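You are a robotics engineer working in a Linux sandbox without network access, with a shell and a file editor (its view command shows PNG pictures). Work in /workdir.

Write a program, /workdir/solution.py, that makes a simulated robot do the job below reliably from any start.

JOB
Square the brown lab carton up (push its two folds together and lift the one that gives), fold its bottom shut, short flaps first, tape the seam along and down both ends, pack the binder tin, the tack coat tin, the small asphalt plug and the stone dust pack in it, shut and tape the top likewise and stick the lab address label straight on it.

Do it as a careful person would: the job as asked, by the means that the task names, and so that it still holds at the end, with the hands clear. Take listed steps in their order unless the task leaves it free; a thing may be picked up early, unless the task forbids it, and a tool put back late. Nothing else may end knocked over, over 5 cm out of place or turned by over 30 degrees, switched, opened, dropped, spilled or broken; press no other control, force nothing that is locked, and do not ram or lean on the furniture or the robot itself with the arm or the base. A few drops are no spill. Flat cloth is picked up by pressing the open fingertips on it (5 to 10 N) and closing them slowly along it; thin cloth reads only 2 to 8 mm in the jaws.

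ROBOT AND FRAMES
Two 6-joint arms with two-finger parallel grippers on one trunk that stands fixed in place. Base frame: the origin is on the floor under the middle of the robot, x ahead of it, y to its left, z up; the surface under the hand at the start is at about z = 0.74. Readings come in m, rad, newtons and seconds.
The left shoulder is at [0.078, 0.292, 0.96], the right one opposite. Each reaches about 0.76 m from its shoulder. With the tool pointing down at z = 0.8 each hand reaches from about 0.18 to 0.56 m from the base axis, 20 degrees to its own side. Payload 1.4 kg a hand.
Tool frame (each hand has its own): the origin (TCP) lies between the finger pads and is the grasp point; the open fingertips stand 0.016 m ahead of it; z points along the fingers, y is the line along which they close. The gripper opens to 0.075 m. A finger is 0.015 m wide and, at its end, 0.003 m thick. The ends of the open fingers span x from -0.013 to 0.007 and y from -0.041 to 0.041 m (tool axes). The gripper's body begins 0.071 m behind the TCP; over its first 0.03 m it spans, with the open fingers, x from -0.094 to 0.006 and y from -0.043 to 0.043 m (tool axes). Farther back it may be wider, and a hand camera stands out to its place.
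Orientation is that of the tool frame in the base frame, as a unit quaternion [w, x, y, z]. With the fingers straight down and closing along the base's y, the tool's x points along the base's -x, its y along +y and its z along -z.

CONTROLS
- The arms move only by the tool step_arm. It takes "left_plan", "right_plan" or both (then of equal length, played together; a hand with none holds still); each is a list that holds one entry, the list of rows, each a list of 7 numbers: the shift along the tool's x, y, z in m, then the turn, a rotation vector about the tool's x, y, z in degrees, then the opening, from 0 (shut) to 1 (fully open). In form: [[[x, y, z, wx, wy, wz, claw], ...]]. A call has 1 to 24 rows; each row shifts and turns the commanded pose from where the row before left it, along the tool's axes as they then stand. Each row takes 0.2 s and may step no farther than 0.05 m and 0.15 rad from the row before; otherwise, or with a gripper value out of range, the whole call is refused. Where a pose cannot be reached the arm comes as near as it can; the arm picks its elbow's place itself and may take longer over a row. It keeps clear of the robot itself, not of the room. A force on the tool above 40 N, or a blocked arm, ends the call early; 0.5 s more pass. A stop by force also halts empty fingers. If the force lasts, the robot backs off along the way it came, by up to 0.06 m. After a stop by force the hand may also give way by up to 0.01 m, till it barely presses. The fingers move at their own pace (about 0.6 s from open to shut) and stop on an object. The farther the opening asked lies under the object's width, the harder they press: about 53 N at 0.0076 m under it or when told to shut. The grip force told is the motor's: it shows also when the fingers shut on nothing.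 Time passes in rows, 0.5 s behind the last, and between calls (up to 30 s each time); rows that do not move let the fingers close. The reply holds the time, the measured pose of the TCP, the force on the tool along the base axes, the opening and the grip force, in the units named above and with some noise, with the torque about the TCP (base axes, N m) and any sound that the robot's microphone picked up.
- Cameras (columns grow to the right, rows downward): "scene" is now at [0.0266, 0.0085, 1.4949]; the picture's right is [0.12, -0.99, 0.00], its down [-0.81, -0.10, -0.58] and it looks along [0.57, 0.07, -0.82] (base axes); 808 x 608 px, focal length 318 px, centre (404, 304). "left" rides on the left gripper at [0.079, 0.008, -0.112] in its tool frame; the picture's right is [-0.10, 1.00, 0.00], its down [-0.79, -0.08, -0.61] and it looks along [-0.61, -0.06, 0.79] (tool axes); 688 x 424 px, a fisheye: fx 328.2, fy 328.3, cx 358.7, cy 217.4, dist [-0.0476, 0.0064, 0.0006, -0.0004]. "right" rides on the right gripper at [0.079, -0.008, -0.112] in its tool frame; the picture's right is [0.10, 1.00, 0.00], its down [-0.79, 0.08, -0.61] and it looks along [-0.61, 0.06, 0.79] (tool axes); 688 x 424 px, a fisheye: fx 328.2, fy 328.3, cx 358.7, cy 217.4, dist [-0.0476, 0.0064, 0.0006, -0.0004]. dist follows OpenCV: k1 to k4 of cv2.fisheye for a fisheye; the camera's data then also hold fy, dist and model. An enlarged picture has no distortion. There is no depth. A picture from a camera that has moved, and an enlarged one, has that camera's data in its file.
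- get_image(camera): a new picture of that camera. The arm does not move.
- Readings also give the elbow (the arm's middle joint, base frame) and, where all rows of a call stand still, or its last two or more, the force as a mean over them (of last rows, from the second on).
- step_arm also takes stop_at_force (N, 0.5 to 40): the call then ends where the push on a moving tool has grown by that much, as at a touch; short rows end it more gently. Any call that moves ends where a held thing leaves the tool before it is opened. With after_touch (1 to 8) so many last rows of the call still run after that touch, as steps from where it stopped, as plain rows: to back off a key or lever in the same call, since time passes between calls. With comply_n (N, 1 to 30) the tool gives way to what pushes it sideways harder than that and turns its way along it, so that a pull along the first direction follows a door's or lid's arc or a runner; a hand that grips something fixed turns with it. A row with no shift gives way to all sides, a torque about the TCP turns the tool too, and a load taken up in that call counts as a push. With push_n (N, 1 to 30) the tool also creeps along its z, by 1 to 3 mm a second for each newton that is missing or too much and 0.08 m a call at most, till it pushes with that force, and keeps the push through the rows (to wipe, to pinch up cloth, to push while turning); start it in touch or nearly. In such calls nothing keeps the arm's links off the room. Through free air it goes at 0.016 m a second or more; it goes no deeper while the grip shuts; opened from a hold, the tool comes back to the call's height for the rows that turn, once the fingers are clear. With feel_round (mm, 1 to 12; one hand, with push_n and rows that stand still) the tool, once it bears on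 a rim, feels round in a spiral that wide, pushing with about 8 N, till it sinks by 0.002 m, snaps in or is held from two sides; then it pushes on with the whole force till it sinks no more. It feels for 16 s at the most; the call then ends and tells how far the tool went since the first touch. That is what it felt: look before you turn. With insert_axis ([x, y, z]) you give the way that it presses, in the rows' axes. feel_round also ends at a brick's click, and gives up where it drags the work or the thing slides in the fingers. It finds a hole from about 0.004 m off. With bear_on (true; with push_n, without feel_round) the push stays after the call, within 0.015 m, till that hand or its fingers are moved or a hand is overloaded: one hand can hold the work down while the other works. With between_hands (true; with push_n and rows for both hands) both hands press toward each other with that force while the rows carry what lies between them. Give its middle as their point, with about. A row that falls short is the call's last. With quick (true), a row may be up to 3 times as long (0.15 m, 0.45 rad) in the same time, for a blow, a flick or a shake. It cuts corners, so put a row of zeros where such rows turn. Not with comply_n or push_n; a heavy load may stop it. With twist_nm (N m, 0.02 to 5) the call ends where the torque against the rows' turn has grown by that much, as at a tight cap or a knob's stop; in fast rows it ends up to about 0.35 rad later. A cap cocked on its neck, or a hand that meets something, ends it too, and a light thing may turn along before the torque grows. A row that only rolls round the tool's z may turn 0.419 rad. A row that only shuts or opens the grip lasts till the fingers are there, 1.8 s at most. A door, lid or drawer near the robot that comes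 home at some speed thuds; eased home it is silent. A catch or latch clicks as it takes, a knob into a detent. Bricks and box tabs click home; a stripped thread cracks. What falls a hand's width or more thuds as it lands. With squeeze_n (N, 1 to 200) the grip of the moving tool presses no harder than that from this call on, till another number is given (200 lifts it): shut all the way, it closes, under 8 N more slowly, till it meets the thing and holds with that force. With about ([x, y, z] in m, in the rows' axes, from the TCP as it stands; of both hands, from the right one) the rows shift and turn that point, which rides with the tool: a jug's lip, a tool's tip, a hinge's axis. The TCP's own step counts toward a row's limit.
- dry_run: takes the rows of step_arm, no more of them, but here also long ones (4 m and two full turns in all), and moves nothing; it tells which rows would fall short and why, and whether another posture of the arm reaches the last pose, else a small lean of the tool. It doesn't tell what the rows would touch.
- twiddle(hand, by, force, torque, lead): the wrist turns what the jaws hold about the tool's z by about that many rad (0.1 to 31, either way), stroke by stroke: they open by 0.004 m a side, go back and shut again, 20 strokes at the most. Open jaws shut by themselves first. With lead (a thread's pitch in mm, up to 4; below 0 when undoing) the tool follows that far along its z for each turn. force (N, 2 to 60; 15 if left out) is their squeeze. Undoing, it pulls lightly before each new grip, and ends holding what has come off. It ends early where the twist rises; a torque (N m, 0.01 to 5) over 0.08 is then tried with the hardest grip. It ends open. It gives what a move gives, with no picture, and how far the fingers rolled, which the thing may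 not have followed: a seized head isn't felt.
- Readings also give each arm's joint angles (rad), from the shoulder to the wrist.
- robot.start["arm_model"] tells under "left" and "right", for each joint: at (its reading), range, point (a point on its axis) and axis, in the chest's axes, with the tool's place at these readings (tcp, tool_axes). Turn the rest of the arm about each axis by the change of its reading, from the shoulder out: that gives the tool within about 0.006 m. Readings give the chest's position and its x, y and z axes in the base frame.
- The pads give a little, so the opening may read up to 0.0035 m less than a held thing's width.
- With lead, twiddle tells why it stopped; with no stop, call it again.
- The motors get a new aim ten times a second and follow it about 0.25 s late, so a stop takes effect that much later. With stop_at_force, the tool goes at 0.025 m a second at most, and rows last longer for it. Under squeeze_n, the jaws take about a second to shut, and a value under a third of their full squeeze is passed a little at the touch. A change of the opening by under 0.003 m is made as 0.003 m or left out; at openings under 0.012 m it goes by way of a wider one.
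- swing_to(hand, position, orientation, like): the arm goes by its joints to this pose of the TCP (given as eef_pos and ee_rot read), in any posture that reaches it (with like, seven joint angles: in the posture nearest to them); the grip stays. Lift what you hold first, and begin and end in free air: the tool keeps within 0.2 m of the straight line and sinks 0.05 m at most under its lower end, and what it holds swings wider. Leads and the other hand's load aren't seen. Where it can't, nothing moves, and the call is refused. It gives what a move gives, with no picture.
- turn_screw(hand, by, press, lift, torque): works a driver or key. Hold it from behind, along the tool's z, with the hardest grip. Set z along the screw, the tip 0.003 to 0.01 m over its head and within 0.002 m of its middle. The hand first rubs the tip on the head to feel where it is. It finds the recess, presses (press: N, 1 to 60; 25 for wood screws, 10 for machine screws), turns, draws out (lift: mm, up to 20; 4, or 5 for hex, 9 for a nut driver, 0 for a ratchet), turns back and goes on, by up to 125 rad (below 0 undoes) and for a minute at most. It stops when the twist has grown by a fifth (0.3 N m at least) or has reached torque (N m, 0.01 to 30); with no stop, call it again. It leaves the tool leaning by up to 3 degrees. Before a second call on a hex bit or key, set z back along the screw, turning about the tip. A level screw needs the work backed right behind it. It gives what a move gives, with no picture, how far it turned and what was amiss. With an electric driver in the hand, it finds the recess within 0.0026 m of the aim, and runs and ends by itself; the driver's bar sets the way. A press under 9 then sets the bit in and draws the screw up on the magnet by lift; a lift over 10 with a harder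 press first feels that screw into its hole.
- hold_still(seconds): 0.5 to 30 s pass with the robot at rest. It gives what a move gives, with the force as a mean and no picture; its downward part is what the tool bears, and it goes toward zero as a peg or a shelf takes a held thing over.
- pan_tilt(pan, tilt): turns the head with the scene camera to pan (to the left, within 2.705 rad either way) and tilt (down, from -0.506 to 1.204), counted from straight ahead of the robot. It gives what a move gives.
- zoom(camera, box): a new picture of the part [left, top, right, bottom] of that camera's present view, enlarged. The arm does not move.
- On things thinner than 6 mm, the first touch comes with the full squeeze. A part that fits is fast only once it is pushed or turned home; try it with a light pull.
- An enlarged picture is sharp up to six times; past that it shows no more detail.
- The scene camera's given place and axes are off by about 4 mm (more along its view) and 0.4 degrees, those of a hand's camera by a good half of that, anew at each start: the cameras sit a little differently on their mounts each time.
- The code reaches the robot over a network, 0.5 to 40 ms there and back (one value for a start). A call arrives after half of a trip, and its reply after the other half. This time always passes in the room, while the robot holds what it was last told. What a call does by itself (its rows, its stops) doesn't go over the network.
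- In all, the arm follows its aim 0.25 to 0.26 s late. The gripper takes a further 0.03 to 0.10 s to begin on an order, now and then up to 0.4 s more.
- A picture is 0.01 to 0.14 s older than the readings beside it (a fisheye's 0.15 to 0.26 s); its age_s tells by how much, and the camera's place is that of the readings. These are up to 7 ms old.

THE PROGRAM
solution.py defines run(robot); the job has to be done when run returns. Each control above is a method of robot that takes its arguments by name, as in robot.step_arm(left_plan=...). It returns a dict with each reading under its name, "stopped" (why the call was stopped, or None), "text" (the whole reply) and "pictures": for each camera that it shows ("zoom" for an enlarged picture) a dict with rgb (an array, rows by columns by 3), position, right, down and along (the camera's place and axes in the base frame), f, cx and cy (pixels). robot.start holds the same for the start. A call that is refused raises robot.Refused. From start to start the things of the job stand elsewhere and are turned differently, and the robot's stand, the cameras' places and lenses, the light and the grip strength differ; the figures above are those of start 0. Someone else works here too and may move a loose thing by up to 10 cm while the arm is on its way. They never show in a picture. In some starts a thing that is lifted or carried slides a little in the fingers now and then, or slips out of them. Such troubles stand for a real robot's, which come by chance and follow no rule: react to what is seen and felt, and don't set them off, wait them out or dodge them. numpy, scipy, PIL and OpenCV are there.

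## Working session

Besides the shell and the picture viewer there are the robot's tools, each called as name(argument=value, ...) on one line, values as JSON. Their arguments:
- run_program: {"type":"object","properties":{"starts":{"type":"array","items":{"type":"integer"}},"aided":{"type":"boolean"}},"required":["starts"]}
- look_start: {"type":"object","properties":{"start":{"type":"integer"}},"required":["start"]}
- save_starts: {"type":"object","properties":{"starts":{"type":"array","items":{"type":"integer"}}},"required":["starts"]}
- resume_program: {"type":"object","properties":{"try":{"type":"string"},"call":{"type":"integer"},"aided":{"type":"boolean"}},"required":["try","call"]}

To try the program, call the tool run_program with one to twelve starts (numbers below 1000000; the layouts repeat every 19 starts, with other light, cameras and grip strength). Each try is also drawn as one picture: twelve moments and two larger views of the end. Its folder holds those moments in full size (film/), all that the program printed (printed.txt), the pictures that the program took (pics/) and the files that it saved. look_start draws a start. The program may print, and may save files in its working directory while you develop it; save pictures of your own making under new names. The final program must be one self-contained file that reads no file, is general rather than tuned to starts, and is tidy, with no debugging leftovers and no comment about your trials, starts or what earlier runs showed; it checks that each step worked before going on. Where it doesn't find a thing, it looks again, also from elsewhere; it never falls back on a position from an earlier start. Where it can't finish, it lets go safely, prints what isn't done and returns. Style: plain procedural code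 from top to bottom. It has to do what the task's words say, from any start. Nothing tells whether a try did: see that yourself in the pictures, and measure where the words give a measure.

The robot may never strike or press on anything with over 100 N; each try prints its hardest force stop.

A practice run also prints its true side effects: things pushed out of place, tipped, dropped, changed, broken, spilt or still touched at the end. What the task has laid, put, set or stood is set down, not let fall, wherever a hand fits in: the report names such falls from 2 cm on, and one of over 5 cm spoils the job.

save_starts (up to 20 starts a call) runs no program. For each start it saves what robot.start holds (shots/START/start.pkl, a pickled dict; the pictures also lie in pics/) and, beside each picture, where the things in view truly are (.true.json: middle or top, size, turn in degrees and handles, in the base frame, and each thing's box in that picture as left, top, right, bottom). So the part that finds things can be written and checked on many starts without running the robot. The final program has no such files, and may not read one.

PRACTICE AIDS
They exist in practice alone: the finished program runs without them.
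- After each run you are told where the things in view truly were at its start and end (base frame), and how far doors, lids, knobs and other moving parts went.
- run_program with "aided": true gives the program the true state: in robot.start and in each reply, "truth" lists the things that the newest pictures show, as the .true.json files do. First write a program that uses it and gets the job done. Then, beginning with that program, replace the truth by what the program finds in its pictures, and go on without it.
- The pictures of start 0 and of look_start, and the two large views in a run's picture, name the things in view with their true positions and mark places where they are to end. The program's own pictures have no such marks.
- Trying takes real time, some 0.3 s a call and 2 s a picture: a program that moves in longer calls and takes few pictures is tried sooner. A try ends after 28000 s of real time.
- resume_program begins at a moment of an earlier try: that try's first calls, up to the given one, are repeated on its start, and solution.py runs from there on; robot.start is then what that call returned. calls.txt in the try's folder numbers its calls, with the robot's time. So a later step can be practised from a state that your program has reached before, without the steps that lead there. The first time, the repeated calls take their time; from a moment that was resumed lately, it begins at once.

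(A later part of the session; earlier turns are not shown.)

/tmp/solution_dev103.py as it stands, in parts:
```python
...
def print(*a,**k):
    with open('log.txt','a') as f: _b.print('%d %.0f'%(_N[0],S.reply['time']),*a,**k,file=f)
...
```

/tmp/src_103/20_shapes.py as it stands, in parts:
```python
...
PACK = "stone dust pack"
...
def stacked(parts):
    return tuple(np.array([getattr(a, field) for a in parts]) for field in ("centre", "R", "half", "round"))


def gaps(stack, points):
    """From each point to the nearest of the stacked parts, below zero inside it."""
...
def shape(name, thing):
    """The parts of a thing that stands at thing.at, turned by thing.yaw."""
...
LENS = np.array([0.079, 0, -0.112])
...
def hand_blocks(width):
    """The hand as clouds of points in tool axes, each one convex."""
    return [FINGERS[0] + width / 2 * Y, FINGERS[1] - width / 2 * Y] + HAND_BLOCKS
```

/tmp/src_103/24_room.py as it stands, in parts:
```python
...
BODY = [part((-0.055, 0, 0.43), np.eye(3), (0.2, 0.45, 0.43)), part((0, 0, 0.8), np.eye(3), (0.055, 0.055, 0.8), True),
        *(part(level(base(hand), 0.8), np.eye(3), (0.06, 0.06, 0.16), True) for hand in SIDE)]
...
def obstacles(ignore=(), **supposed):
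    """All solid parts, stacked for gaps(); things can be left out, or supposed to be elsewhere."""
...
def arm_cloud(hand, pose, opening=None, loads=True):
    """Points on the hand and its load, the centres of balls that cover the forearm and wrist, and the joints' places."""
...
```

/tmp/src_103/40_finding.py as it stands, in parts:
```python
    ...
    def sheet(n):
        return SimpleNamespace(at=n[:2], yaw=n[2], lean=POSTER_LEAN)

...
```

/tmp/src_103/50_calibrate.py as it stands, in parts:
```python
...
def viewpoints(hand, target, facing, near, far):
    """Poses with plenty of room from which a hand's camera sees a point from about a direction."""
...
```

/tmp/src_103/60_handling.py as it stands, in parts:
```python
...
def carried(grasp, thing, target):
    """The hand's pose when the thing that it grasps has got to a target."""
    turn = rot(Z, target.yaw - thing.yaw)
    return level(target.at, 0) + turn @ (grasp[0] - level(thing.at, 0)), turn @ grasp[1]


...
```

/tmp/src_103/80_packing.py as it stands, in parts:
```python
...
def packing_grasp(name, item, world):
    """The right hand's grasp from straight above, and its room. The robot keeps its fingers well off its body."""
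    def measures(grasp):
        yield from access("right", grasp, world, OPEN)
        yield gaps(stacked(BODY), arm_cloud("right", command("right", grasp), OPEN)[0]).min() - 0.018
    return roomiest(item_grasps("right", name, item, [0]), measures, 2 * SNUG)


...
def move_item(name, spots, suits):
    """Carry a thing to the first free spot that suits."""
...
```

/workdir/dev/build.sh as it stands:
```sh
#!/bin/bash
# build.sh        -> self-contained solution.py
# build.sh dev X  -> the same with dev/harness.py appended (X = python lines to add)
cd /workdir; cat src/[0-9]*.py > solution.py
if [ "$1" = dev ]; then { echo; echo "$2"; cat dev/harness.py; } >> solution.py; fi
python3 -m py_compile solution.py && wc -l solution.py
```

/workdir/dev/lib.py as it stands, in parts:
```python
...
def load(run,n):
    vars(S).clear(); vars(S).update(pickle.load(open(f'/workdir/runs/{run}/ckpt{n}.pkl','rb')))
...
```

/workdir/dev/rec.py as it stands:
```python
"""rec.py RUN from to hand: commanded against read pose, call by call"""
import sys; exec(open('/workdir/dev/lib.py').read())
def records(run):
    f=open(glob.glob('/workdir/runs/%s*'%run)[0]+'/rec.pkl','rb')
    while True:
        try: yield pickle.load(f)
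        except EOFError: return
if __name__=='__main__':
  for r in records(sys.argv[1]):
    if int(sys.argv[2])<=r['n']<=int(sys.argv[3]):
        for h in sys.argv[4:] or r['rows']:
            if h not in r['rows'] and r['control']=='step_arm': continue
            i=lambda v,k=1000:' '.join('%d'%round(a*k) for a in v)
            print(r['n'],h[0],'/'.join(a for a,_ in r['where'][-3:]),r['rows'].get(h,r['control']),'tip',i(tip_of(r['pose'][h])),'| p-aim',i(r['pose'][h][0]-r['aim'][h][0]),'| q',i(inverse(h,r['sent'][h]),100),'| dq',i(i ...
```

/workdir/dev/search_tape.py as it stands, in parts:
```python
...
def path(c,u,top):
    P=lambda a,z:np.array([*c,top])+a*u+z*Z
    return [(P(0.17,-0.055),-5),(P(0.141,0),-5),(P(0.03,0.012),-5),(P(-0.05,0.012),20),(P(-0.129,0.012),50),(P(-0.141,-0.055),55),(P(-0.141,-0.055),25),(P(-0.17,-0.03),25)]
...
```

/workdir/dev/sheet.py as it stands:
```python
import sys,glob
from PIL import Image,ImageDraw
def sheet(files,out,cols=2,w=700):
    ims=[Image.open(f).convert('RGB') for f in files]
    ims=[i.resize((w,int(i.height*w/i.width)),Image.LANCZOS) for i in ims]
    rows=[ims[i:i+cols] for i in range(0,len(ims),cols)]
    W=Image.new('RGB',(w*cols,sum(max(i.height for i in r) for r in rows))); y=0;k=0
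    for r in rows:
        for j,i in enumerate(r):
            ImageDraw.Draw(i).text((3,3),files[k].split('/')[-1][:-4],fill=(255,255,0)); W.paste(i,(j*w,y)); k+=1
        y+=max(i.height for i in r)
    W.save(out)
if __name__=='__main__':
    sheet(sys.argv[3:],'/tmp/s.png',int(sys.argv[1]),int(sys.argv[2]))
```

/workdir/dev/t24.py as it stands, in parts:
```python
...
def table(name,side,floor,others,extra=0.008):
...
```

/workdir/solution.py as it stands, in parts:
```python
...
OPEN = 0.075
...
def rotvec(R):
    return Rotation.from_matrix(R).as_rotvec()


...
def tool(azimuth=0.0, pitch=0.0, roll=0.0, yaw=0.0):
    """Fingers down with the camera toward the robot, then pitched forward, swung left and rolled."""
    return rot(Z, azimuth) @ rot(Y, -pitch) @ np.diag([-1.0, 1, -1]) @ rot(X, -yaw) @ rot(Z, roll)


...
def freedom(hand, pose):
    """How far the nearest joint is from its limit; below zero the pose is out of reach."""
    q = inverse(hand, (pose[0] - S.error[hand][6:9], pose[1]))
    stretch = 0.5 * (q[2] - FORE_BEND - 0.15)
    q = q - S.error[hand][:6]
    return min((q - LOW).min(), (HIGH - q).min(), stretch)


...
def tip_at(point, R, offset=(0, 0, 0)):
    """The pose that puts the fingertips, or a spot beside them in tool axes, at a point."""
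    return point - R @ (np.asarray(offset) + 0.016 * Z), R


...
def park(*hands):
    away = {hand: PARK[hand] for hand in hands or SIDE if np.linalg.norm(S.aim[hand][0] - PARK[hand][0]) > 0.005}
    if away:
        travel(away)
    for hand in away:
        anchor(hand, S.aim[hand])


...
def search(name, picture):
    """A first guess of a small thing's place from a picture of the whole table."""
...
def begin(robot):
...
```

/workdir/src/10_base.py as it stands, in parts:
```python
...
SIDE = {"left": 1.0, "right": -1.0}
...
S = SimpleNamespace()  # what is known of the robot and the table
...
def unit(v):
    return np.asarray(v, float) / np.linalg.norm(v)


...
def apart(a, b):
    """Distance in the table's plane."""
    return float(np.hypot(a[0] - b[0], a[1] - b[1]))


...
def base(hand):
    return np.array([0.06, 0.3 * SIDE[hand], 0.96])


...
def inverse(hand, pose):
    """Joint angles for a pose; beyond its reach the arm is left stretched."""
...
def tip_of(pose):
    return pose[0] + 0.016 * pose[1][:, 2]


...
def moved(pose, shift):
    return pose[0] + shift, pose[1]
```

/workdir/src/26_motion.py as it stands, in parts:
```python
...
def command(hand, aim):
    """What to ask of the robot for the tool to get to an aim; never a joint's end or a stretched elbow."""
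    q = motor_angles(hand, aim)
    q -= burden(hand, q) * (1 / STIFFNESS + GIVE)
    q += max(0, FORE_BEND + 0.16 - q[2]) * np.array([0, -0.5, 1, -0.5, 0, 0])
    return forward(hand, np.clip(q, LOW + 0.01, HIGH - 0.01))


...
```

View /tmp/s.png

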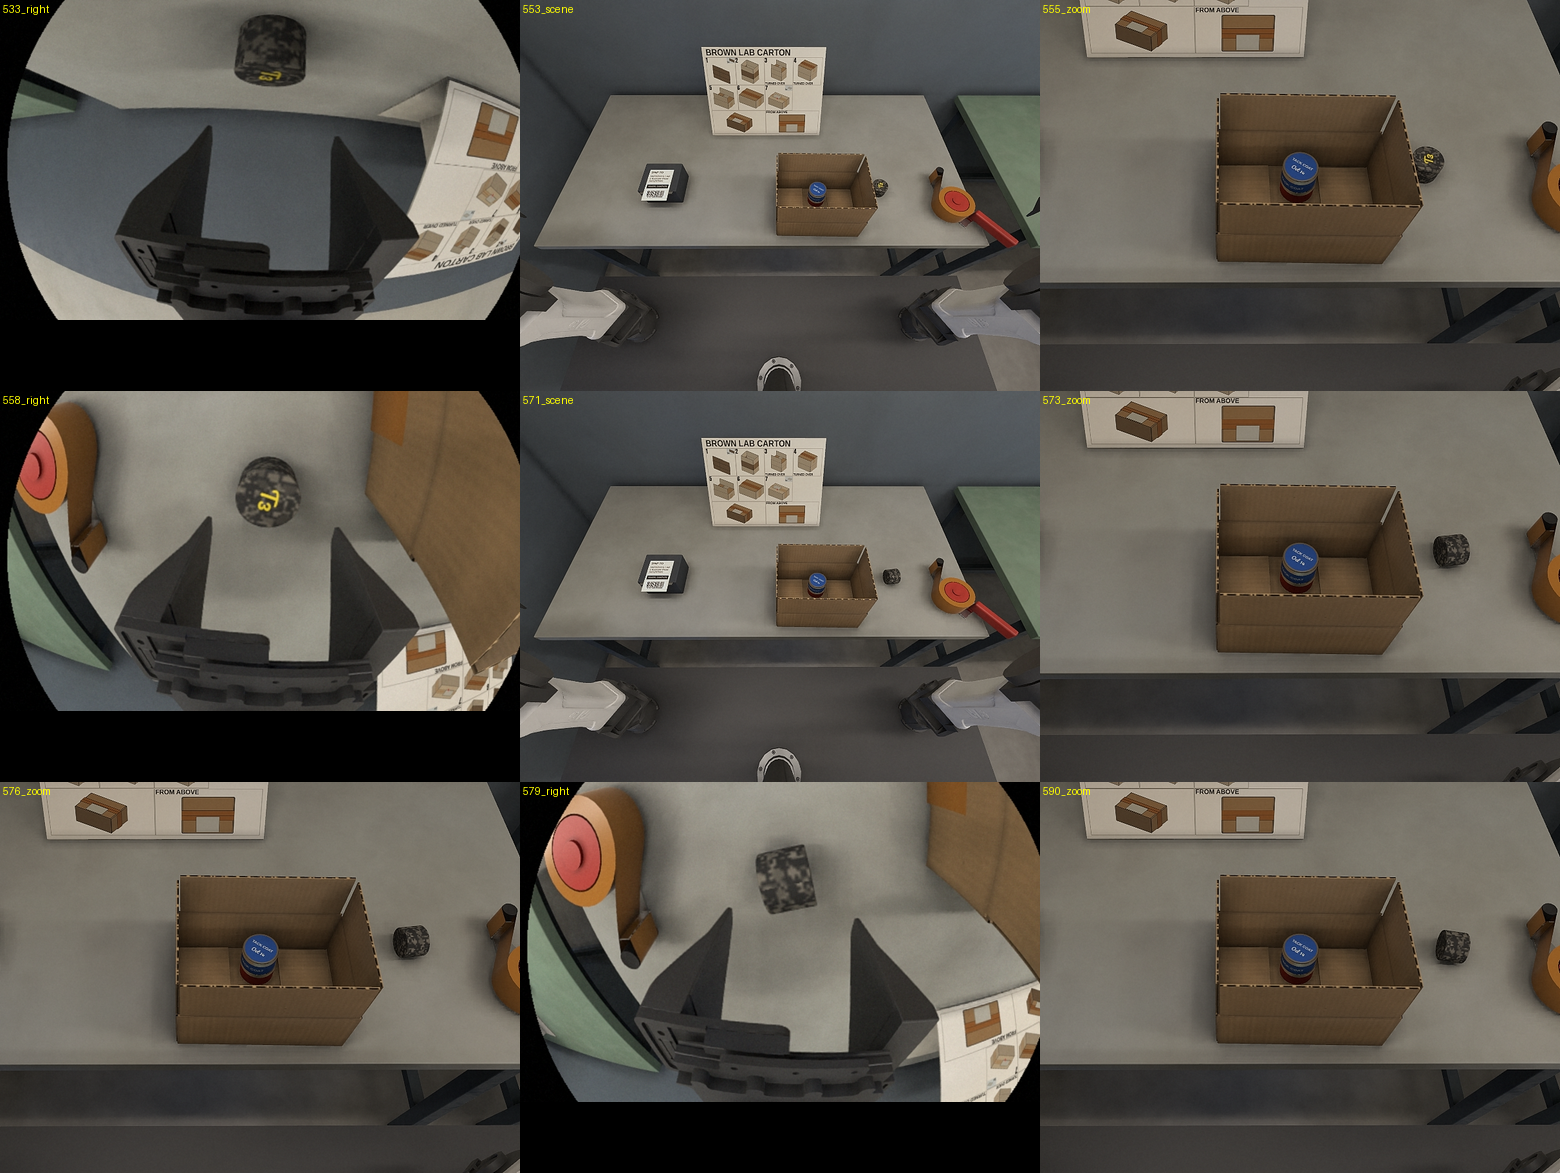

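```bash
cd /workdir; for f in $(grep -l "left the tool" runs/*/log.txt); do grep -A3 "!! stopped.*left the tool" $f | grep "!! at" | sed -E "s/\(('left'|'right'), array\(\[ *([-0-9.]+) *, *([-0-9.]+) *, *([-0-9.]+) *\]\), \[[^]]*\]\)/\1 \2 \3 \4/g; s/, [0-9]+\)/)/g" | cut -c1-150 | sed "s|^|$(echo $f | cut -d/ -f2) |"; grep -o "the [a-z ]* slipped" $f | tr '\n' ';'; echo; done | cut -c1-190 | grep -v '^$' | tail -60
```

```text
083_start100 393 612   !! at [('withdraw'), ('put_down'), ('travel')] 'left' 0.206 0.526 1.033 'right' 0.166 -0.656 0.803
the gun slipped;
084_start100 419 690   !! at [('attempt'), ('withdraw'), ('move')] 'left' 0.204 0.529 1.031 'right' 0.362 0.082 0.805
084_start100 598 854   !! at [('attempt'), ('pack'), ('travel')] 'left' 0.204 0.526 1.036 'right' 0.537 -0.358 0.871
the binder tin slipped;the tack coat tin slipped;
084_start114 123 138   !! at [('put_down'), ('lower'), ('move')] 'left' 0.203 0.523 1.032 'right' 0.613 -0.372 0.793
084_start114 575 866   !! at [('move_item'), ('put_down'), ('travel')] 'left' 0.204 0.523 1.036 'right' 0.543 -0.449 0.807
084_start114 892 1353   !! at [('attempt'), ('tape_seam'), ('travel')] 'left' 0.392 -0.082 0.852 'right' 0.433 -0.592 0.913
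the small asphalt plug slipped;the tack coat tin slipped;the gun slipped;
086_start135 140 176   !! at [('put_down'), ('lower'), ('move')] 'left' 0.502 0.34 0.788 'right' 0.204 -0.525 1.032
the small asphalt plug slipped;
086_start143 333 623   !! at [('move_item'), ('put_down'), ('travel')] 'left' 0.346 0.55 0.803 'right' 0.204 -0.526 1.034
086_start143 430 757   !! at [('take_item'), ('lift'), ('move')] 'left' 0.203 0.525 1.034 'right' 0.318 0.112 0.781
the binder tin slipped;the stone dust pack slipped;
089_start152 84 75   !! at [('move_gun'), ('lift'), ('move')] 'left' 0.204 0.524 1.037 'right' 0.465 -0.268 0.81
089_start152 513 902   !! at [('take_item'), ('lift'), ('move')] 'left' 0.671 0.183 0.801 'right' 0.206 -0.526 1.039
the gun slipped;the stone dust pack slipped;
089_start153 489 834   !! at [('attempt'), ('pack'), ('travel')] 'left' 0.202 0.524 1.035 'right' 0.464 -0.388 0.875
the tack coat tin slipped;
089_start155 698 1273   !! at [('move_gun'), ('lift'), ('move')] 'left' 0.207 0.525 1.031 'right' 0.159 -0.672 0.813
the gun slipped;
089_start161 538 884   !! at [('take_item'), ('lift'), ('move')] 'left' 0.203 0.527 1.034 'right' 0.437 -0.418 0.79
089_start161 559 908   !! at [('take_item'), ('lift'), ('move')] 'left' 0.203 0.527 1.034 'right' 0.439 -0.417 0.791
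the tack coat tin slipped;the tack coat tin slipped;
091_start177 407 661   !! at [('move_item'), ('put_down'), ('travel')] 'left' 0.533 0.385 0.912 'right' 0.204 -0.525 1.035
091_start177 479 765   !! at [('move_item'), ('put_down'), ('travel')] 'left' 0.204 0.525 1.034 'right' 0.639 -0.347 0.808
the stone dust pack slipped;the tack coat tin slipped;
094_start211 753 1359   !! at [('move_gun'), ('lift'), ('move')] 'left' 0.205 0.525 1.034 'right' 0.393 -0.604 0.817
the gun slipped;
094_start212 415 718   !! at [('take_item'), ('lift'), ('move')] 'left' 0.528 0.355 0.794 'right' 0.203 -0.526 1.035
the stone dust pack slipped;
094_start213 327 572   !! at [('attempt'), ('tape_seam'), ('travel')] 'left' 0.402 -0.07 0.932 'right' 0.358 -0.659 0.858
the gun slipped;
099_start191 469 780   !! at [('pack'), ('travel'), ('play')] 'left' 0.204 0.524 1.035 'right' 0.286 0.083 0.864
the stone dust pack slipped;
099_start195 460 768   !! at [('lower'), ('move'), ('play')] 'left' 0.271 0.067 0.779 'right' 0.203 -0.525 1.034
099_start195 555 890   !! at [('pack'), ('travel'), ('play')] 'left' 0.204 0.525 1.034 'right' 0.504 -0.48 0.871
the stone dust pack slipped;the small asphalt plug slipped;
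099_start201 261 428   !! at [('tape_seam'), ('travel'), ('play')] 'left' 0.407 -0.091 0.948 'right' 0.422 -0.588 0.859
the gun slipped;
099_start209 556 880   !! at [('put_down'), ('travel'), ('play')] 'left' 0.203 0.525 1.034 'right' 0.605 -0.369 0.789
the small asphalt plug slipped;
099_start213 112 130   !! at [('put_down'), ('travel'), ('play')] 'left' 0.205 0.524 1.035 'right' 0.381 -0.355 0.818
099_start213 480 777   !! at [('pack'), ('travel'), ('play')] 'left' 0.204 0.525 1.034 'right' 0.337 0.134 0.89
the gun slipped;the stone dust pack slipped;
103_start218 583 953   !! at [('pack'), ('travel'), ('play')] 'left' 0.202 0.524 1.035 'right' 0.469 -0.341 0.908
the small asphalt plug slipped;
103_start226 369 645   !! at [('lower'), ('move'), ('play')] 'left' 0.305 0.095 0.777 'right' 0.204 -0.524 1.035
the binder tin slipped;
103_start227 503 844   !! at [('lift'), ('move'), ('play')] 'left' 0.203 0.525 1.035 'right' 0.506 -0.492 0.794
the tack coat tin slipped;
103_start232 88 84   !! at [('lift'), ('move'), ('play')] 'left' 0.205 0.52 1.034 'right' 0.377 -0.353 0.807
the gun slipped;
```

```bash
cd /workdir/runs/105_start239/pics; ls *.png | head -50 | tr '\n' ' '; python3 /workdir/dev/sheet.py 4 400 008_scene.png $(ls *zoom.png | sed -n 8p) $(ls *left.png | sed -n 2,6p) $(ls *right.png | sed -n 2,6p)
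```

```text
000_left.png 000_right.png 000_scene.png 008_scene.png 009_zoom.png 010_zoom.png 011_zoom.png 012_zoom.png 013_zoom.png 014_zoom.png 015_zoom.png 016_zoom.png 017_zoom.png 022_left.png 023_right.png 027_left.png 028_right.png 031_left.png 032_right.png 036_left.png 037_right.png 040_left.png 041_right.png 045_left.png 046_right.png 050_left.png 051_right.png 054_left.png 055_right.png 059_left.png 060_right.png 063_left.png 064_right.png 069_zoom.png 074_left.png 075_right.png 079_left.png 080_right.png 083_left.png 084_right.png 088_left.png 089_right.png 092_left.png 093_right.png 097_left.png 098_right.png 102_left.png 103_right.png 106_left.png 107_right.png 
```

View /tmp/s.png

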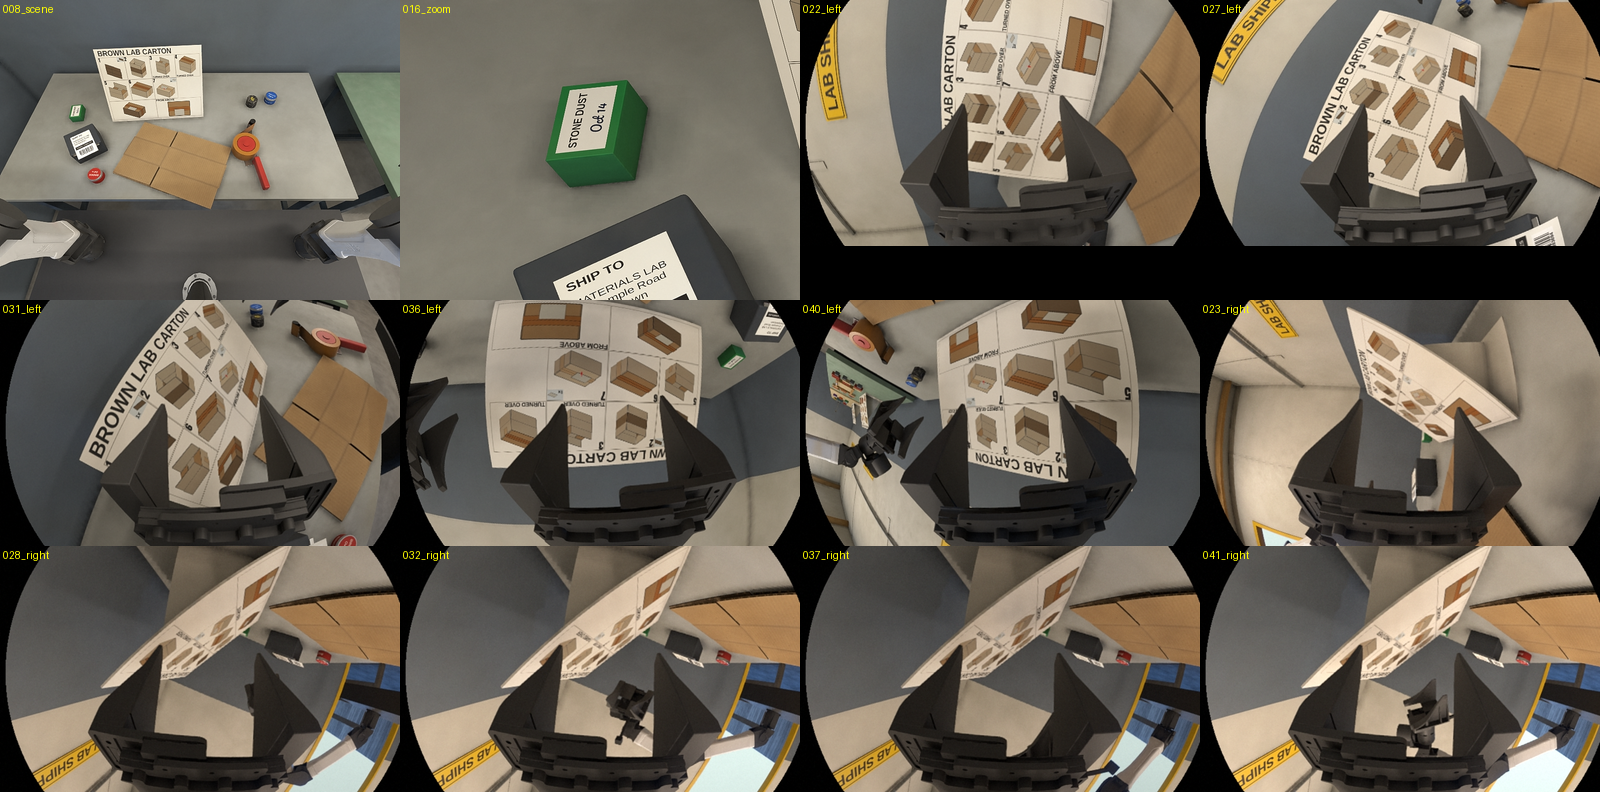

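```bash
cd /workdir; cat > /tmp/a.py <<'E'
exec(open('/workdir/dev/lib.py').read())
import os,re
seen={}
for d in sorted(glob.glob('/workdir/runs/*_start*/ckpt1.pkl'),reverse=True):
    run=d.split('/')[-2]; n=int(run.split('start')[1])
    if int(run[:3])<83: continue
    seen.setdefault(n%19,[]).append(run)
for lay in sorted(seen):
    out=[]
    for run in seen[lay][:2]:
        load(run,1); sheet=shape('poster',S.things['poster'])[0]; o=[]
        for hand,side in SIDE.items():
            poses=list(viewpoints(hand,sheet.centre,unit(0.5*side*Y-sheet.R[:,0]),0.25,0.45))
            own=[p for p in poses if (arm_cloud(hand,p)[0][:,1]*side).min()>0.04]
            front=lambda P:sum(unit(p[0]+p[1]@LENS-sheet.centre)@-sheet.R[:,0]>0.5 for p in P)
            o.append('%d(%d)/%d(%d)'%(len(own),front(own),len(poses),front(poses)))
        out.append('%s %s %s'%(run,sheet.centre[:2].round(2),' '.join(o)))
    print(lay,' | '.join(out))
E
time python3 /tmp/a.py; grep -h solved runs/*/log.txt | awk '{print $4}' | sort -n | uniq -c | tr '\n' ' '
```

```text
0 099_start209 [0.83 0.03] 83(80)/185(182) 40(30)/147(137) | 094_start209 [0.83 0.03] 84(81)/185(182) 39(28)/147(136)
1 099_start191 [0.77 0.  ] 79(74)/229(224) 91(82)/223(214) | 094_start210 [ 0.76 -0.  ] 85(80)/242(237) 102(93)/240(231)
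2 103_start230 [0.65 0.1 ] 255(246)/367(358) 22(16)/287(277) | 096_start211 [0.66 0.1 ] 255(246)/367(358) 21(15)/283(273)
3 103_start231 [0.7  0.06] 177(169)/319(311) 63(52)/292(279) | 096_start212 [0.69 0.06] 185(178)/326(319) 62(51)/294(278)
4 103_start232 [ 0.75 -0.  ] 83(77)/246(240) 113(104)/249(240) | 099_start213 [ 0.76 -0.  ] 83(77)/243(237) 108(99)/244(235)
5 100_start195 [ 0.66 -0.01] 121(108)/338(325) 148(136)/345(333) | 099_start214 [ 0.65 -0.  ] 127(112)/342(327) 141(129)/349(337)
6 099_start215 [0.82 0.01] 76(74)/187(185) 59(47)/166(154) | 093_start196 [0.81 0.  ] 76(74)/198(196) 71(58)/182(169)
7 099_start216 [ 0.73 -0.1 ] 16(13)/205(193) 224(215)/306(297) | 089_start159 [ 0.73 -0.1 ] 16(13)/208(196) 224(215)/306(297)
8 103_start236 [0.7  0.06] 187(179)/322(314) 58(49)/281(271) | 100_start217 [0.71 0.06] 175(167)/318(310) 62(53)/274(264)
9 103_start218 [0.8  0.05] 109(107)/220(218) 41(32)/171(161) | 091_start180 [0.81 0.05] 108(105)/211(208) 39(31)/161(153)
10 103_start219 [0.66 0.1 ] 250(239)/368(357) 22(15)/284(273) | 091_start181 [0.66 0.1 ] 248(238)/365(355) 22(15)/284(273)
11 099_start201 [0.69 0.2 ] 294(292)/336(334) 1(0)/200(188) | 096_start201 [0.69 0.2 ] 295(293)/337(335) 1(0)/201(189)
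12 099_start202 [0.67 0.02] 154(145)/338(329) 101(84)/323(306) | 096_start202 [0.67 0.02] 154(145)/338(329) 101(84)/323(306)
13 103_start222 [0.67 0.07] 214(206)/348(340) 45(36)/292(279) | 094_start203 [0.68 0.06] 196(187)/341(332) 54(45)/293(279)
14 103_start223 [ 0.74 -0.08] 36(28)/225(216) 189(179)/289(279) | 094_start204 [ 0.73 -0.08] 40(32)/238(229) 190(180)/300(290)
15 103_start224 [0.73 0.1 ] 210(206)/300(296) 20(10)/227(211) | 096_start205 [0.72 0.1 ] 210(206)/302(298) 21(11)/228(212)
16 103_start225 [0.75 0.05] 141(136)/272(267) 49(41)/224(215) | 094_start206 [0.75 0.04] 130(124)/271(265) 60(51)/233(224)
17 103_start226 [ 0.74 -0.03] 65(57)/254(244) 150(141)/276(267) | 096_start207 [ 0.73 -0.03] 67(59)/261(251) 154(146)/289(281)
18 103_start227 [ 0.66 -0.05] 65(53)/323(309) 195(182)/367(354) | 094_start208 [ 0.65 -0.05] 63(50)/325(310) 200(187)/372(359)
      1 0.1863]),       5 18      33 19      72 20 
real	0m21.144s
user	0m21.175s
sys	0m0.072s
```

```bash
cd /workdir; awk '$2>=640 && $2<=800' runs/105_start244/calls.txt | awk '{printf "%s:%d:%s ", $1,$2,substr($4,1,2)}' | cut -c1-1800; echo; ls runs/105_start244/pics/*.png | xargs -n1 basename | awk -F_ '$1>380 && $1<520' | tr '\n' ' '
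```

```text
354:643:st 355:644:sw 356:644:ge 357:644:zo 358:644:zo 359:650:st 360:653:st 361:654:ho 362:654:ge 363:655:st 364:655:st 365:656:st 366:658:st 367:659:st 368:662:st 369:663:ho 370:665:st 371:666:st 372:667:sw 373:668:sw 374:673:st 375:675:st 376:676:sw 377:676:ge 378:677:zo 379:677:ge 380:677:zo 381:677:zo 382:683:st 383:685:st 384:686:ho 385:686:ge 386:687:st 387:689:st 388:690:st 389:693:st 390:694:ho 391:696:st 392:700:st 393:702:st 394:703:st 395:704:st 396:704:st 397:706:st 398:707:st 399:707:st 400:708:st 401:709:st 402:710:st 403:711:st 404:712:st 405:713:st 406:714:st 407:715:st 408:716:st 409:717:st 410:719:st 411:723:st 412:727:st 413:728:sw 414:728:zo 415:728:ge 416:729:zo 417:729:ge 418:729:zo 419:733:st 420:734:ho 421:734:ge 422:735:st 423:737:st 424:738:st 425:739:st 426:742:st 427:743:ho 428:745:st 429:748:st 430:749:st 431:749:sw 432:750:sw 433:753:st 434:756:st 435:757:st 436:757:st 437:759:st 438:760:st 439:762:st 440:763:st 441:767:st 442:768:sw 443:768:ge 444:768:zo 445:768:ge 446:769:zo 447:773:st 448:774:ho 449:774:ge 450:775:st 451:776:st 452:778:st 453:778:st 454:779:st 455:780:st 456:781:st 457:783:st 458:785:ho 459:786:st 460:789:st 461:790:st 462:791:sw 463:792:sw 464:794:st 465:797:st 466:798:st 467:799:st 

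395_scene.png 396_zoom.png 397_zoom.png 401_right.png 416_scene.png 417_zoom.png 418_scene.png 419_zoom.png 420_zoom.png 424_right.png 454_zoom.png 455_scene.png 456_zoom.png 457_scene.png 458_zoom.png 461_left.png 484_scene.png 485_zoom.png 486_scene.png 487_zoom.png 490_left.png 516_scene.png 517_zoom.png 518_scene.png 519_zoom.png 
```

```bash
cd /workdir/runs/105_start244/pics; python3 /workdir/dev/sheet.py 3 480 418_scene.png 457_scene.png 461_left.png 486_scene.png 518_scene.png $(ls *_scene.png | awk -F_ '$1>560' | head -1); for f in 461_left 490_left; do tr -d '\n ' < $f.json | cut -c1-140; echo; done
```

```text
{"position":[0.4707,0.2878,0.9049],"right":[-0.2638,0.9645,0.0096],"down":[0.4227,0.1067,0.9],"along":[0.867,0.2415,-0.4358],"f":328.2,"cx":

{"position":[0.4806,0.2806,0.9072],"right":[-0.3318,0.9433,0.0057],"down":[0.4132,0.1399,0.8999],"along":[0.848,0.301,-0.4362],"f":328.2,"cx
```

View /tmp/s.png

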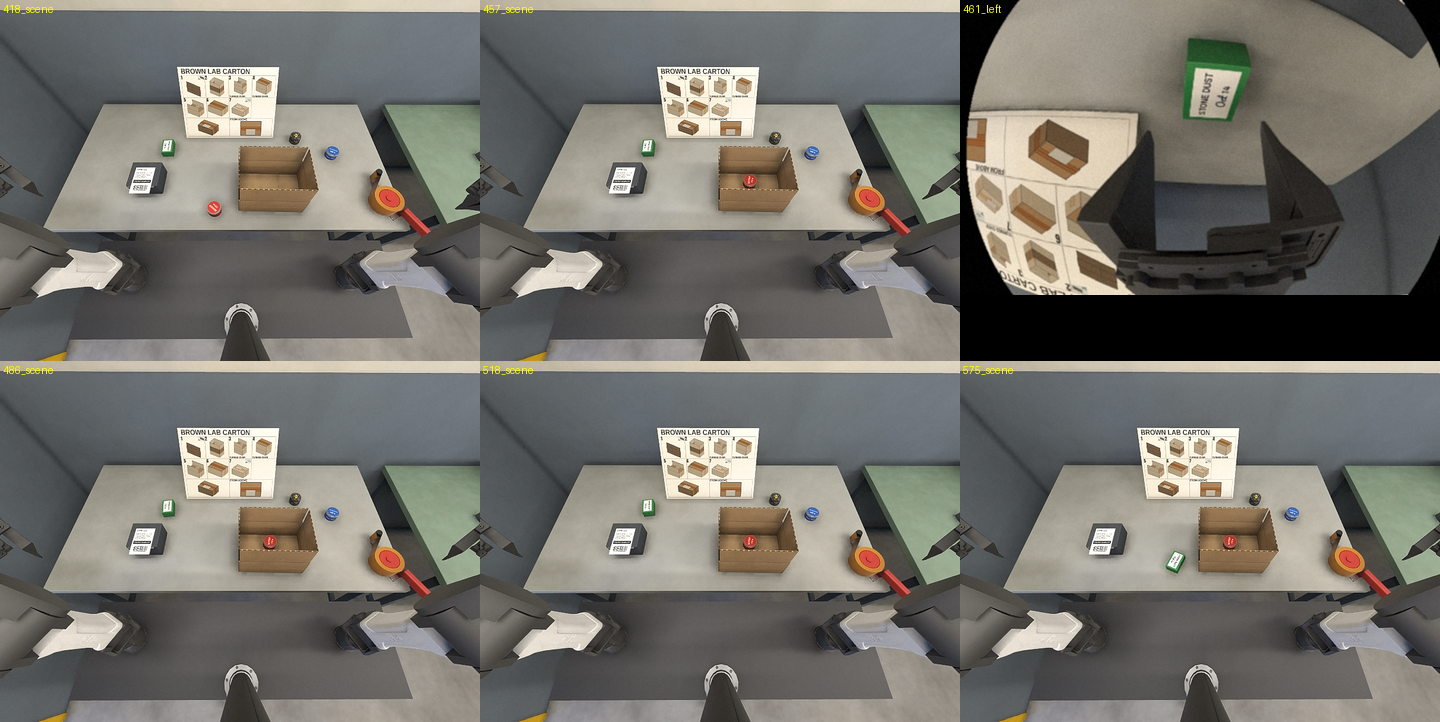

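```bash
cd /workdir; cat > /tmp/a.py <<'E'
import sys; sys.argv=['x']; exec(open('/workdir/dev/rec.py').read().split("if __name__")[0])
import os
names=sum([[nm]*len(b) for nm,b in zip(('f','f','plate','b1','b2','cam','stalk'),hand_blocks(0.0))],[])
rows=[]
for d in sorted(glob.glob('/workdir/runs/103_*'))+sorted(glob.glob('/workdir/runs/099_*')):
    run=os.path.basename(d); load(run,3); S.held=dict.fromkeys(SIDE)
    if not os.path.exists(d+'/rec.pkl'): continue
    for r in records(run):
        if r['control']!='step_arm': continue
        w='/'.join(a for a,_ in r['where'][-4:])
        bad=[t for t in r['text'] if 'would meet' in t]
        for h in r['rows']:
            if r['rows'][h]==24 and not bad: continue
            p,l,j=arm_cloud(h,r['sent'][h],r['width'][h],False)
            g=[gaps(stacked([b]),p) for b in BODY]; gl=[gaps(stacked([b]),l).min()-0.036 for b in BODY]
            k=int(np.argmin([x.min() for x in g]))
            rows.append((g[k].min(),k,names[g[k].argmin()],min(gl),int(np.argmin(gl)),run[-3:],r['n'],h,w,tip_of(r['sent'][h]).round(2),inverse(h,r['sent'][h]).round(2),bad))
for x in sorted(rows,key=lambda x:x[0])[:14]: print('%.0f'%(x[0]*1000),x[1],x[2],'%.0f'%(x[3]*1000),*x[4:])
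print()
for x in sorted([x for x in rows if x[7]=='left'],key=lambda x:x[0])[:10]: print('%.0f'%(x[0]*1000),x[1],x[2],'%.0f'%(x[3]*1000),*x[4:])
print()
for x in [x for x in rows if x[7]=='left' and x[5]=='225' and 'lower/shift' in x[8] or x[-1]]: print('%.0f'%(x[0]*1000),x[1],x[2],'%.0f'%(x[3]*1000),*x[4:])
E
python3 /tmp/a.py | cut -c1-220; grep -h "would meet the robot" runs/*/log.txt runs/*/printed.txt | cut -c1-200 | sort | uniq | head -20
```

```text
7 0 cam 128 0 230 798 right put_down/lower/shift/move [ 0.26 -0.24  0.76] [0.26 0.22 2.53 0.29 0.01 0.12] []
7 0 cam 46 2 209 392 left pack/move_item/put_down/move [0.31 0.11 0.81] [-0.66  0.01  2.92 -0.74  0.03 -0.03] []
7 0 cam 120 0 230 799 right return_gun/move_gun/put_down/lower [ 0.25 -0.25  0.75] [0.26 0.24 2.54 0.32 0.   0.11] []
7 0 cam 120 0 230 800 right move_gun/put_down/lower/grip [ 0.25 -0.25  0.75] [0.26 0.24 2.54 0.32 0.   0.11] []
9 0 cam 129 0 195 815 right put_down/lower/shift/move [ 0.26 -0.35  0.75] [-0.2   0.23  2.52  0.32  0.   -0.32] []
9 0 cam 120 0 230 81 right take_gun/take/settle/move [ 0.25 -0.25  0.75] [ 0.26  0.23  2.54  0.33 -0.    0.11] []
9 0 cam 120 0 230 82 right move_gun/take_gun/take/grip [ 0.25 -0.25  0.75] [ 0.26  0.23  2.54  0.33 -0.    0.11] []
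9 0 cam 122 0 195 816 right return_gun/move_gun/put_down/lower [ 0.24 -0.35  0.75] [-0.2   0.25  2.53  0.34 -0.01 -0.32] []
9 0 cam 122 0 195 817 right move_gun/put_down/lower/grip [ 0.24 -0.35  0.75] [-0.2   0.25  2.53  0.34 -0.01 -0.32] []
10 0 cam 121 0 230 80 right take_gun/take/shift/move [ 0.25 -0.25  0.75] [0.26 0.22 2.54 0.33 0.   0.11] []
11 0 f 86 0 223 452 left move_item/put_down/lower/grip [0.24 0.04 0.75] [-0.93  0.4   2.28  0.25 -0.23  0.91] []
11 0 cam 130 0 202 827 right put_down/lower/shift/move [ 0.26 -0.29  0.76] [ 0.1   0.21  2.53  0.33 -0.01 -0.13] []
12 0 cam 94 0 226 515 left pack/move_item/put_down/lower [0.28 0.06 0.75] [-0.84  0.34  2.43 -0.08  0.03 -0.02] []
12 0 cam 94 0 226 516 left move_item/put_down/lower/grip [0.28 0.06 0.75] [-0.84  0.34  2.43 -0.08  0.03 -0.02] []

7 0 cam 46 2 209 392 left pack/move_item/put_down/move [0.31 0.11 0.81] [-0.66  0.01  2.92 -0.74  0.03 -0.03] []
11 0 f 86 0 223 452 left move_item/put_down/lower/grip [0.24 0.04 0.75] [-0.93  0.4   2.28  0.25 -0.23  0.91] []
12 0 cam 94 0 226 515 left pack/move_item/put_down/lower [0.28 0.06 0.75] [-0.84  0.34  2.43 -0.08  0.03 -0.02] []
12 0 cam 94 0 226 516 left move_item/put_down/lower/grip [0.28 0.06 0.75] [-0.84  0.34  2.43 -0.08  0.03 -0.02] []
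12 0 cam 104 0 226 512 left move_item/put_down/lower/move [0.28 0.06 0.77] [-0.84  0.28  2.42 -0.02  0.03 -0.03] []
13 0 f 109 0 217 775 left stick_label/take_label/settle/move [0.22 0.32 0.82] [ 0.62  0.05  2.51  0.76 -0.26 -0.67] []
14 0 cam 96 0 226 514 left put_down/lower/shift/move [0.28 0.06 0.76] [-0.84  0.34  2.43 -0.09  0.03 -0.02] []
14 0 cam 106 0 226 513 left put_down/lower/settle/move [0.28 0.06 0.77] [-0.84  0.28  2.41 -0.02  0.03 -0.02] []
15 0 f 111 0 217 774 left _run_code/stick_label/take_label/move [0.22 0.32 0.82] [ 0.61  0.05  2.5   0.76 -0.26 -0.67] []
16 0 cam 120 0 226 511 left pack/move_item/put_down/travel [0.28 0.07 0.8 ] [-0.84  0.16  2.42  0.1   0.03 -0.03] []

82 0 cam 135 0 225 365 left put_down/lower/shift/move [0.3  0.09 0.75] [-0.7   0.41  2.26  0.21 -0.12  0.44] []
71 0 f 105 0 225 437 left put_down/lower/shift/move [0.27 0.08 0.76] [-0.54  0.31  2.6  -0.22 -0.65  0.86] []
393 708 pack: the move was stopped: right hand out of reach, approached as far as the arm can: row 4 (row 4: the arm would meet the robot's body; short by 0.005 m and 0.0 rad)
411 732 pack: the move was stopped: right hand out of reach, approached as far as the arm can: row 4 (row 4: the arm would meet the robot's body; short by 0.005 m and 0.0 rad)
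82 72 label_test the move was stopped: left hand out of reach, approached as far as the arm can: row 2 (row 2: the arm would meet the robot's body; short by 0.003 m and 0.0 rad)
RuntimeError: ["left hand out of reach, approached as far as the arm can: row 11 (row 11: the arm would meet the robot's body; short by 0.003 m and 0.052 rad)"]
[3] down t=10.9 rt=6 | l p=[0.2109 0.039  0.8153] e=[ 5.3  9.9 60.8] er=[ 0.3 -0.  -0.6] F=[0.5, 0.5, 0.3] w=0.0 | r p=[ 0.3631 -0.0894  0.8107] e=[ 8.7  3.5 61.1] er=[ 0.5 -2.  -0.5] F=[-6.5, -4.0, 1
[53] o24 t=72.2 rt=75 | l p=[0.2509 0.1533 0.7587] e=[-12.8  18.3   4.6] er=[5.5 3.3 0.1] F=[-0.9, 1.9, 2.7] w=0.0 | r p=[ 0.418  -0.2402  0.7676] e=[  9.1 -15.9  -3.7] er=[-4.  -2.1  0.4] F=[-5.0, -1
[59] o44 t=75.7 rt=82 | l p=[0.2506 0.1537 0.7585] e=[-20.   35.8   5. ] er=[11.1  5.6  0.1] F=[-1.2, 3.1, 3.1] w=0.0 | r p=[ 0.4201 -0.2377  0.7686] e=[ 18.1 -30.5  -8.1] er=[-7.7 -4.7  0.3] F=[5.8, 
pack: the move was stopped: left hand out of reach, approached as far as the arm can: row 1 (row 1: the arm would meet the robot's body; short by 0.003 m and 0.0 rad)
pack: the move was stopped: left hand out of reach, approached as far as the arm can: row 2 (row 2: the arm would meet the robot's body; short by 0.008 m and 0.0 rad)
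pack: the move was stopped: left hand out of reach, approached as far as the arm can: row 2 (row 2: the arm would meet the robot's body; short by 0.01 m and 0.0 rad)
```

```bash
cd /workdir; cat > /tmp/a.py <<'E'
exec(open('/workdir/dev/lib.py').read())
names=sum([[nm]*len(b) for nm,b in zip(('f','f','plate','b1','b2','cam','stalk'),hand_blocks(0.0))],[])
load('103_start225',15); print(S.table.round(3), S.things[PACK], np.degrees(S.error['left'][:6]).round(1))
def take_item(hand,name,grasp): S.g=grasp
def put_down(hand,target):
    goal=carried(S.g,S.things[PACK],target); c=command(hand,moved(goal,-0.003*Z))
    p,l,j=arm_cloud(hand,c,0.05,False); g=[gaps(stacked([b]),p) for b in BODY]
    print(hand,target.at.round(3),round(target.yaw),inverse(hand,c).round(2),[('%.0f'%(1000*x.min()),names[x.argmin()]) for x in g[:3]],['%.0f'%(1000*(gaps(stacked([b]),l).min()-0.036)) for b in BODY[:3]])
for off in (-0.1,0,0.1):
  for yaw in (0,-8,8):
    load('103_start225',15); S.error['left'][3]=off; S.things[PACK].yaw+=yaw; name=PACK
    item,world=S.things[name],obstacles([name,'table'])
    spots = product(np.arange(max(0.24, S.table[0] + 0.05), 0.53, 0.03), np.r_[-0.5:-0.33:0.04, 0.055:0.2:0.015])
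    move_item(name, sorted(spots, key=lambda spot: abs(apart(spot, base("right")) - 0.4) + 0.1 * apart(spot, item.at)), lambda target: packing_grasp(name, target, world)[1] / 2)
E
python3 /tmp/a.py | cut -c1-220; grep "^start 22[5]" -A1 /dev/null; grep -h "choose put the stone\|seen scene stone" runs/103_start225/log.txt | cut -c1-120
```

```text
[ 0.217  0.917 -0.645  0.755] namespace(at=array([0.603, 0.334]), yaw=np.float64(4.720000000000001)) [ 0.4 -0.7 -0.3  1.4 -0.6  4.4]
left [0.327 0.1  ] -6 [-0.72  0.42  2.29  0.23  0.33 -0.86] [('15', 'cam'), ('124', 'cam'), ('160', 'cam')] ['121', '174', '167']
left [0.297 0.1  ] -17 [-0.71  0.41  2.26  0.35  0.16 -0.68] [('8', 'cam'), ('120', 'cam'), ('131', 'cam')] ['124', '175', '171']
left [0.267 0.085] -97 [-0.73  0.32  2.45  0.15 -0.29  0.64] [('45', 'f'), ('157', 'f'), ('100', 'cam')] ['97', '173', '142']
left [0.327 0.1  ] -6 [-0.72  0.42  2.29  0.13  0.33 -0.86] [('27', 'cam'), ('132', 'cam'), ('175', 'cam')] ['127', '174', '167']
left [0.297 0.1  ] -17 [-0.71  0.41  2.26  0.25  0.16 -0.68] [('18', 'cam'), ('125', 'cam'), ('144', 'cam')] ['129', '175', '171']
left [0.267 0.085] -97 [-0.73  0.32  2.45  0.05 -0.29  0.64] [('59', 'f'), ('167', 'f'), ('115', 'cam')] ['102', '173', '142']
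left [0.327 0.1  ] -6 [-0.72  0.42  2.29  0.03  0.33 -0.86] [('39', 'cam'), ('141', 'cam'), ('187', 'b2')] ['132', '174', '167']
left [0.297 0.1  ] -17 [-0.71  0.41  2.26  0.15  0.16 -0.68] [('26', 'cam'), ('131', 'cam'), ('158', 'cam')] ['135', '175', '171']
left [0.267 0.085] -97 [-0.73  0.32  2.45 -0.05 -0.29  0.64] [('74', 'f'), ('177', 'f'), ('130', 'cam')] ['108', '173', '142']
15 8   seen scene stone dust pack err [-7.5 -1.6] 1.0 share 0.87 vis 1.00
71 61   seen scene stone dust pack err [-5.6  0.7] 0.5 share 0.88 vis 1.00
116 116   seen scene stone dust pack err [-0.7 -1.9] 0.7 share 0.88 vis 1.00
404 685   seen scene stone dust pack err [-0.7 -1.9] 0.7 share 0.88 vis 1.00
404 685   choose put the stone dust pack down (0.33 0.10 -6) 9
422 713   seen scene stone dust pack err [-1.8 -2.3] 1.5 share 0.88 vis 1.00
425 713   seen scene stone dust pack err [-1.1 -2.3] 1.5 share 0.89 vis 1.00
425 713   choose put the stone dust pack down (0.27 0.09 -105) 7
444 748   seen scene stone dust pack err [ 1.1 -0.7] -0.8 share 0.84 vis 1.00
```

```bash
cd /workdir; dev/build.sh; cat >> solution.py <<'E'
def run(robot):
    import re
    begin(robot); park()
    names=sum([[nm]*len(b) for nm,b in zip(('f','f','plate','b1','b2','cam','stalk'),hand_blocks(0.0))],[])
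    first=True
    for hand,y in (('left',0.1),('left',0.3),('right',-0.25),('right',-0.35)):
        for az,pitch in product((-45,-20,0,20,45),(-12,0,15,25,35)):
            R=tool(az,pitch); xs=np.arange(0.42,0.15,-0.001)
            poses=[tip_at(np.array([x,y,0.752]),R) for x in xs]
            G=np.array([gaps(stacked(BODY),arm_cloud(hand,p,0.05,False)[0]).min() for p in poses])
            k=int(np.argmax(G<0.033))
            stops=poses[k:k+48:2]
            if min(freedom(hand,p) for p in stops)<0.02: continue
            rows=[]; p,Q=S.sent[hand]
            for q,W in stops:
                rows.append([*(Q.T@(q-p)).tolist(),*np.degrees(rotvec(Q.T@W)).tolist(),0.05/OPEN]); p,Q=q,W
            try: t=robot.dry_run(**{hand+'_plan':[rows]})['text']
            except robot.Refused as e: t='refused '+str(e)
            if first: print(t[:600]); first=False
            m=re.search(r'rows? (\d+)',t)
            if m:
                i=int(m.group(1))-1; g=gaps(stacked(BODY),arm_cloud(hand,stops[i],0.05,False)[0])
                print(hand[0],y,az,pitch,'row',i+1,'gap %.0f'%(1000*g.min()),names[g.argmin()],'body' if 'body' in t else t[:80])
            else: print(hand[0],y,az,pitch,'none')
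E
```

```text
2338 solution.py
```

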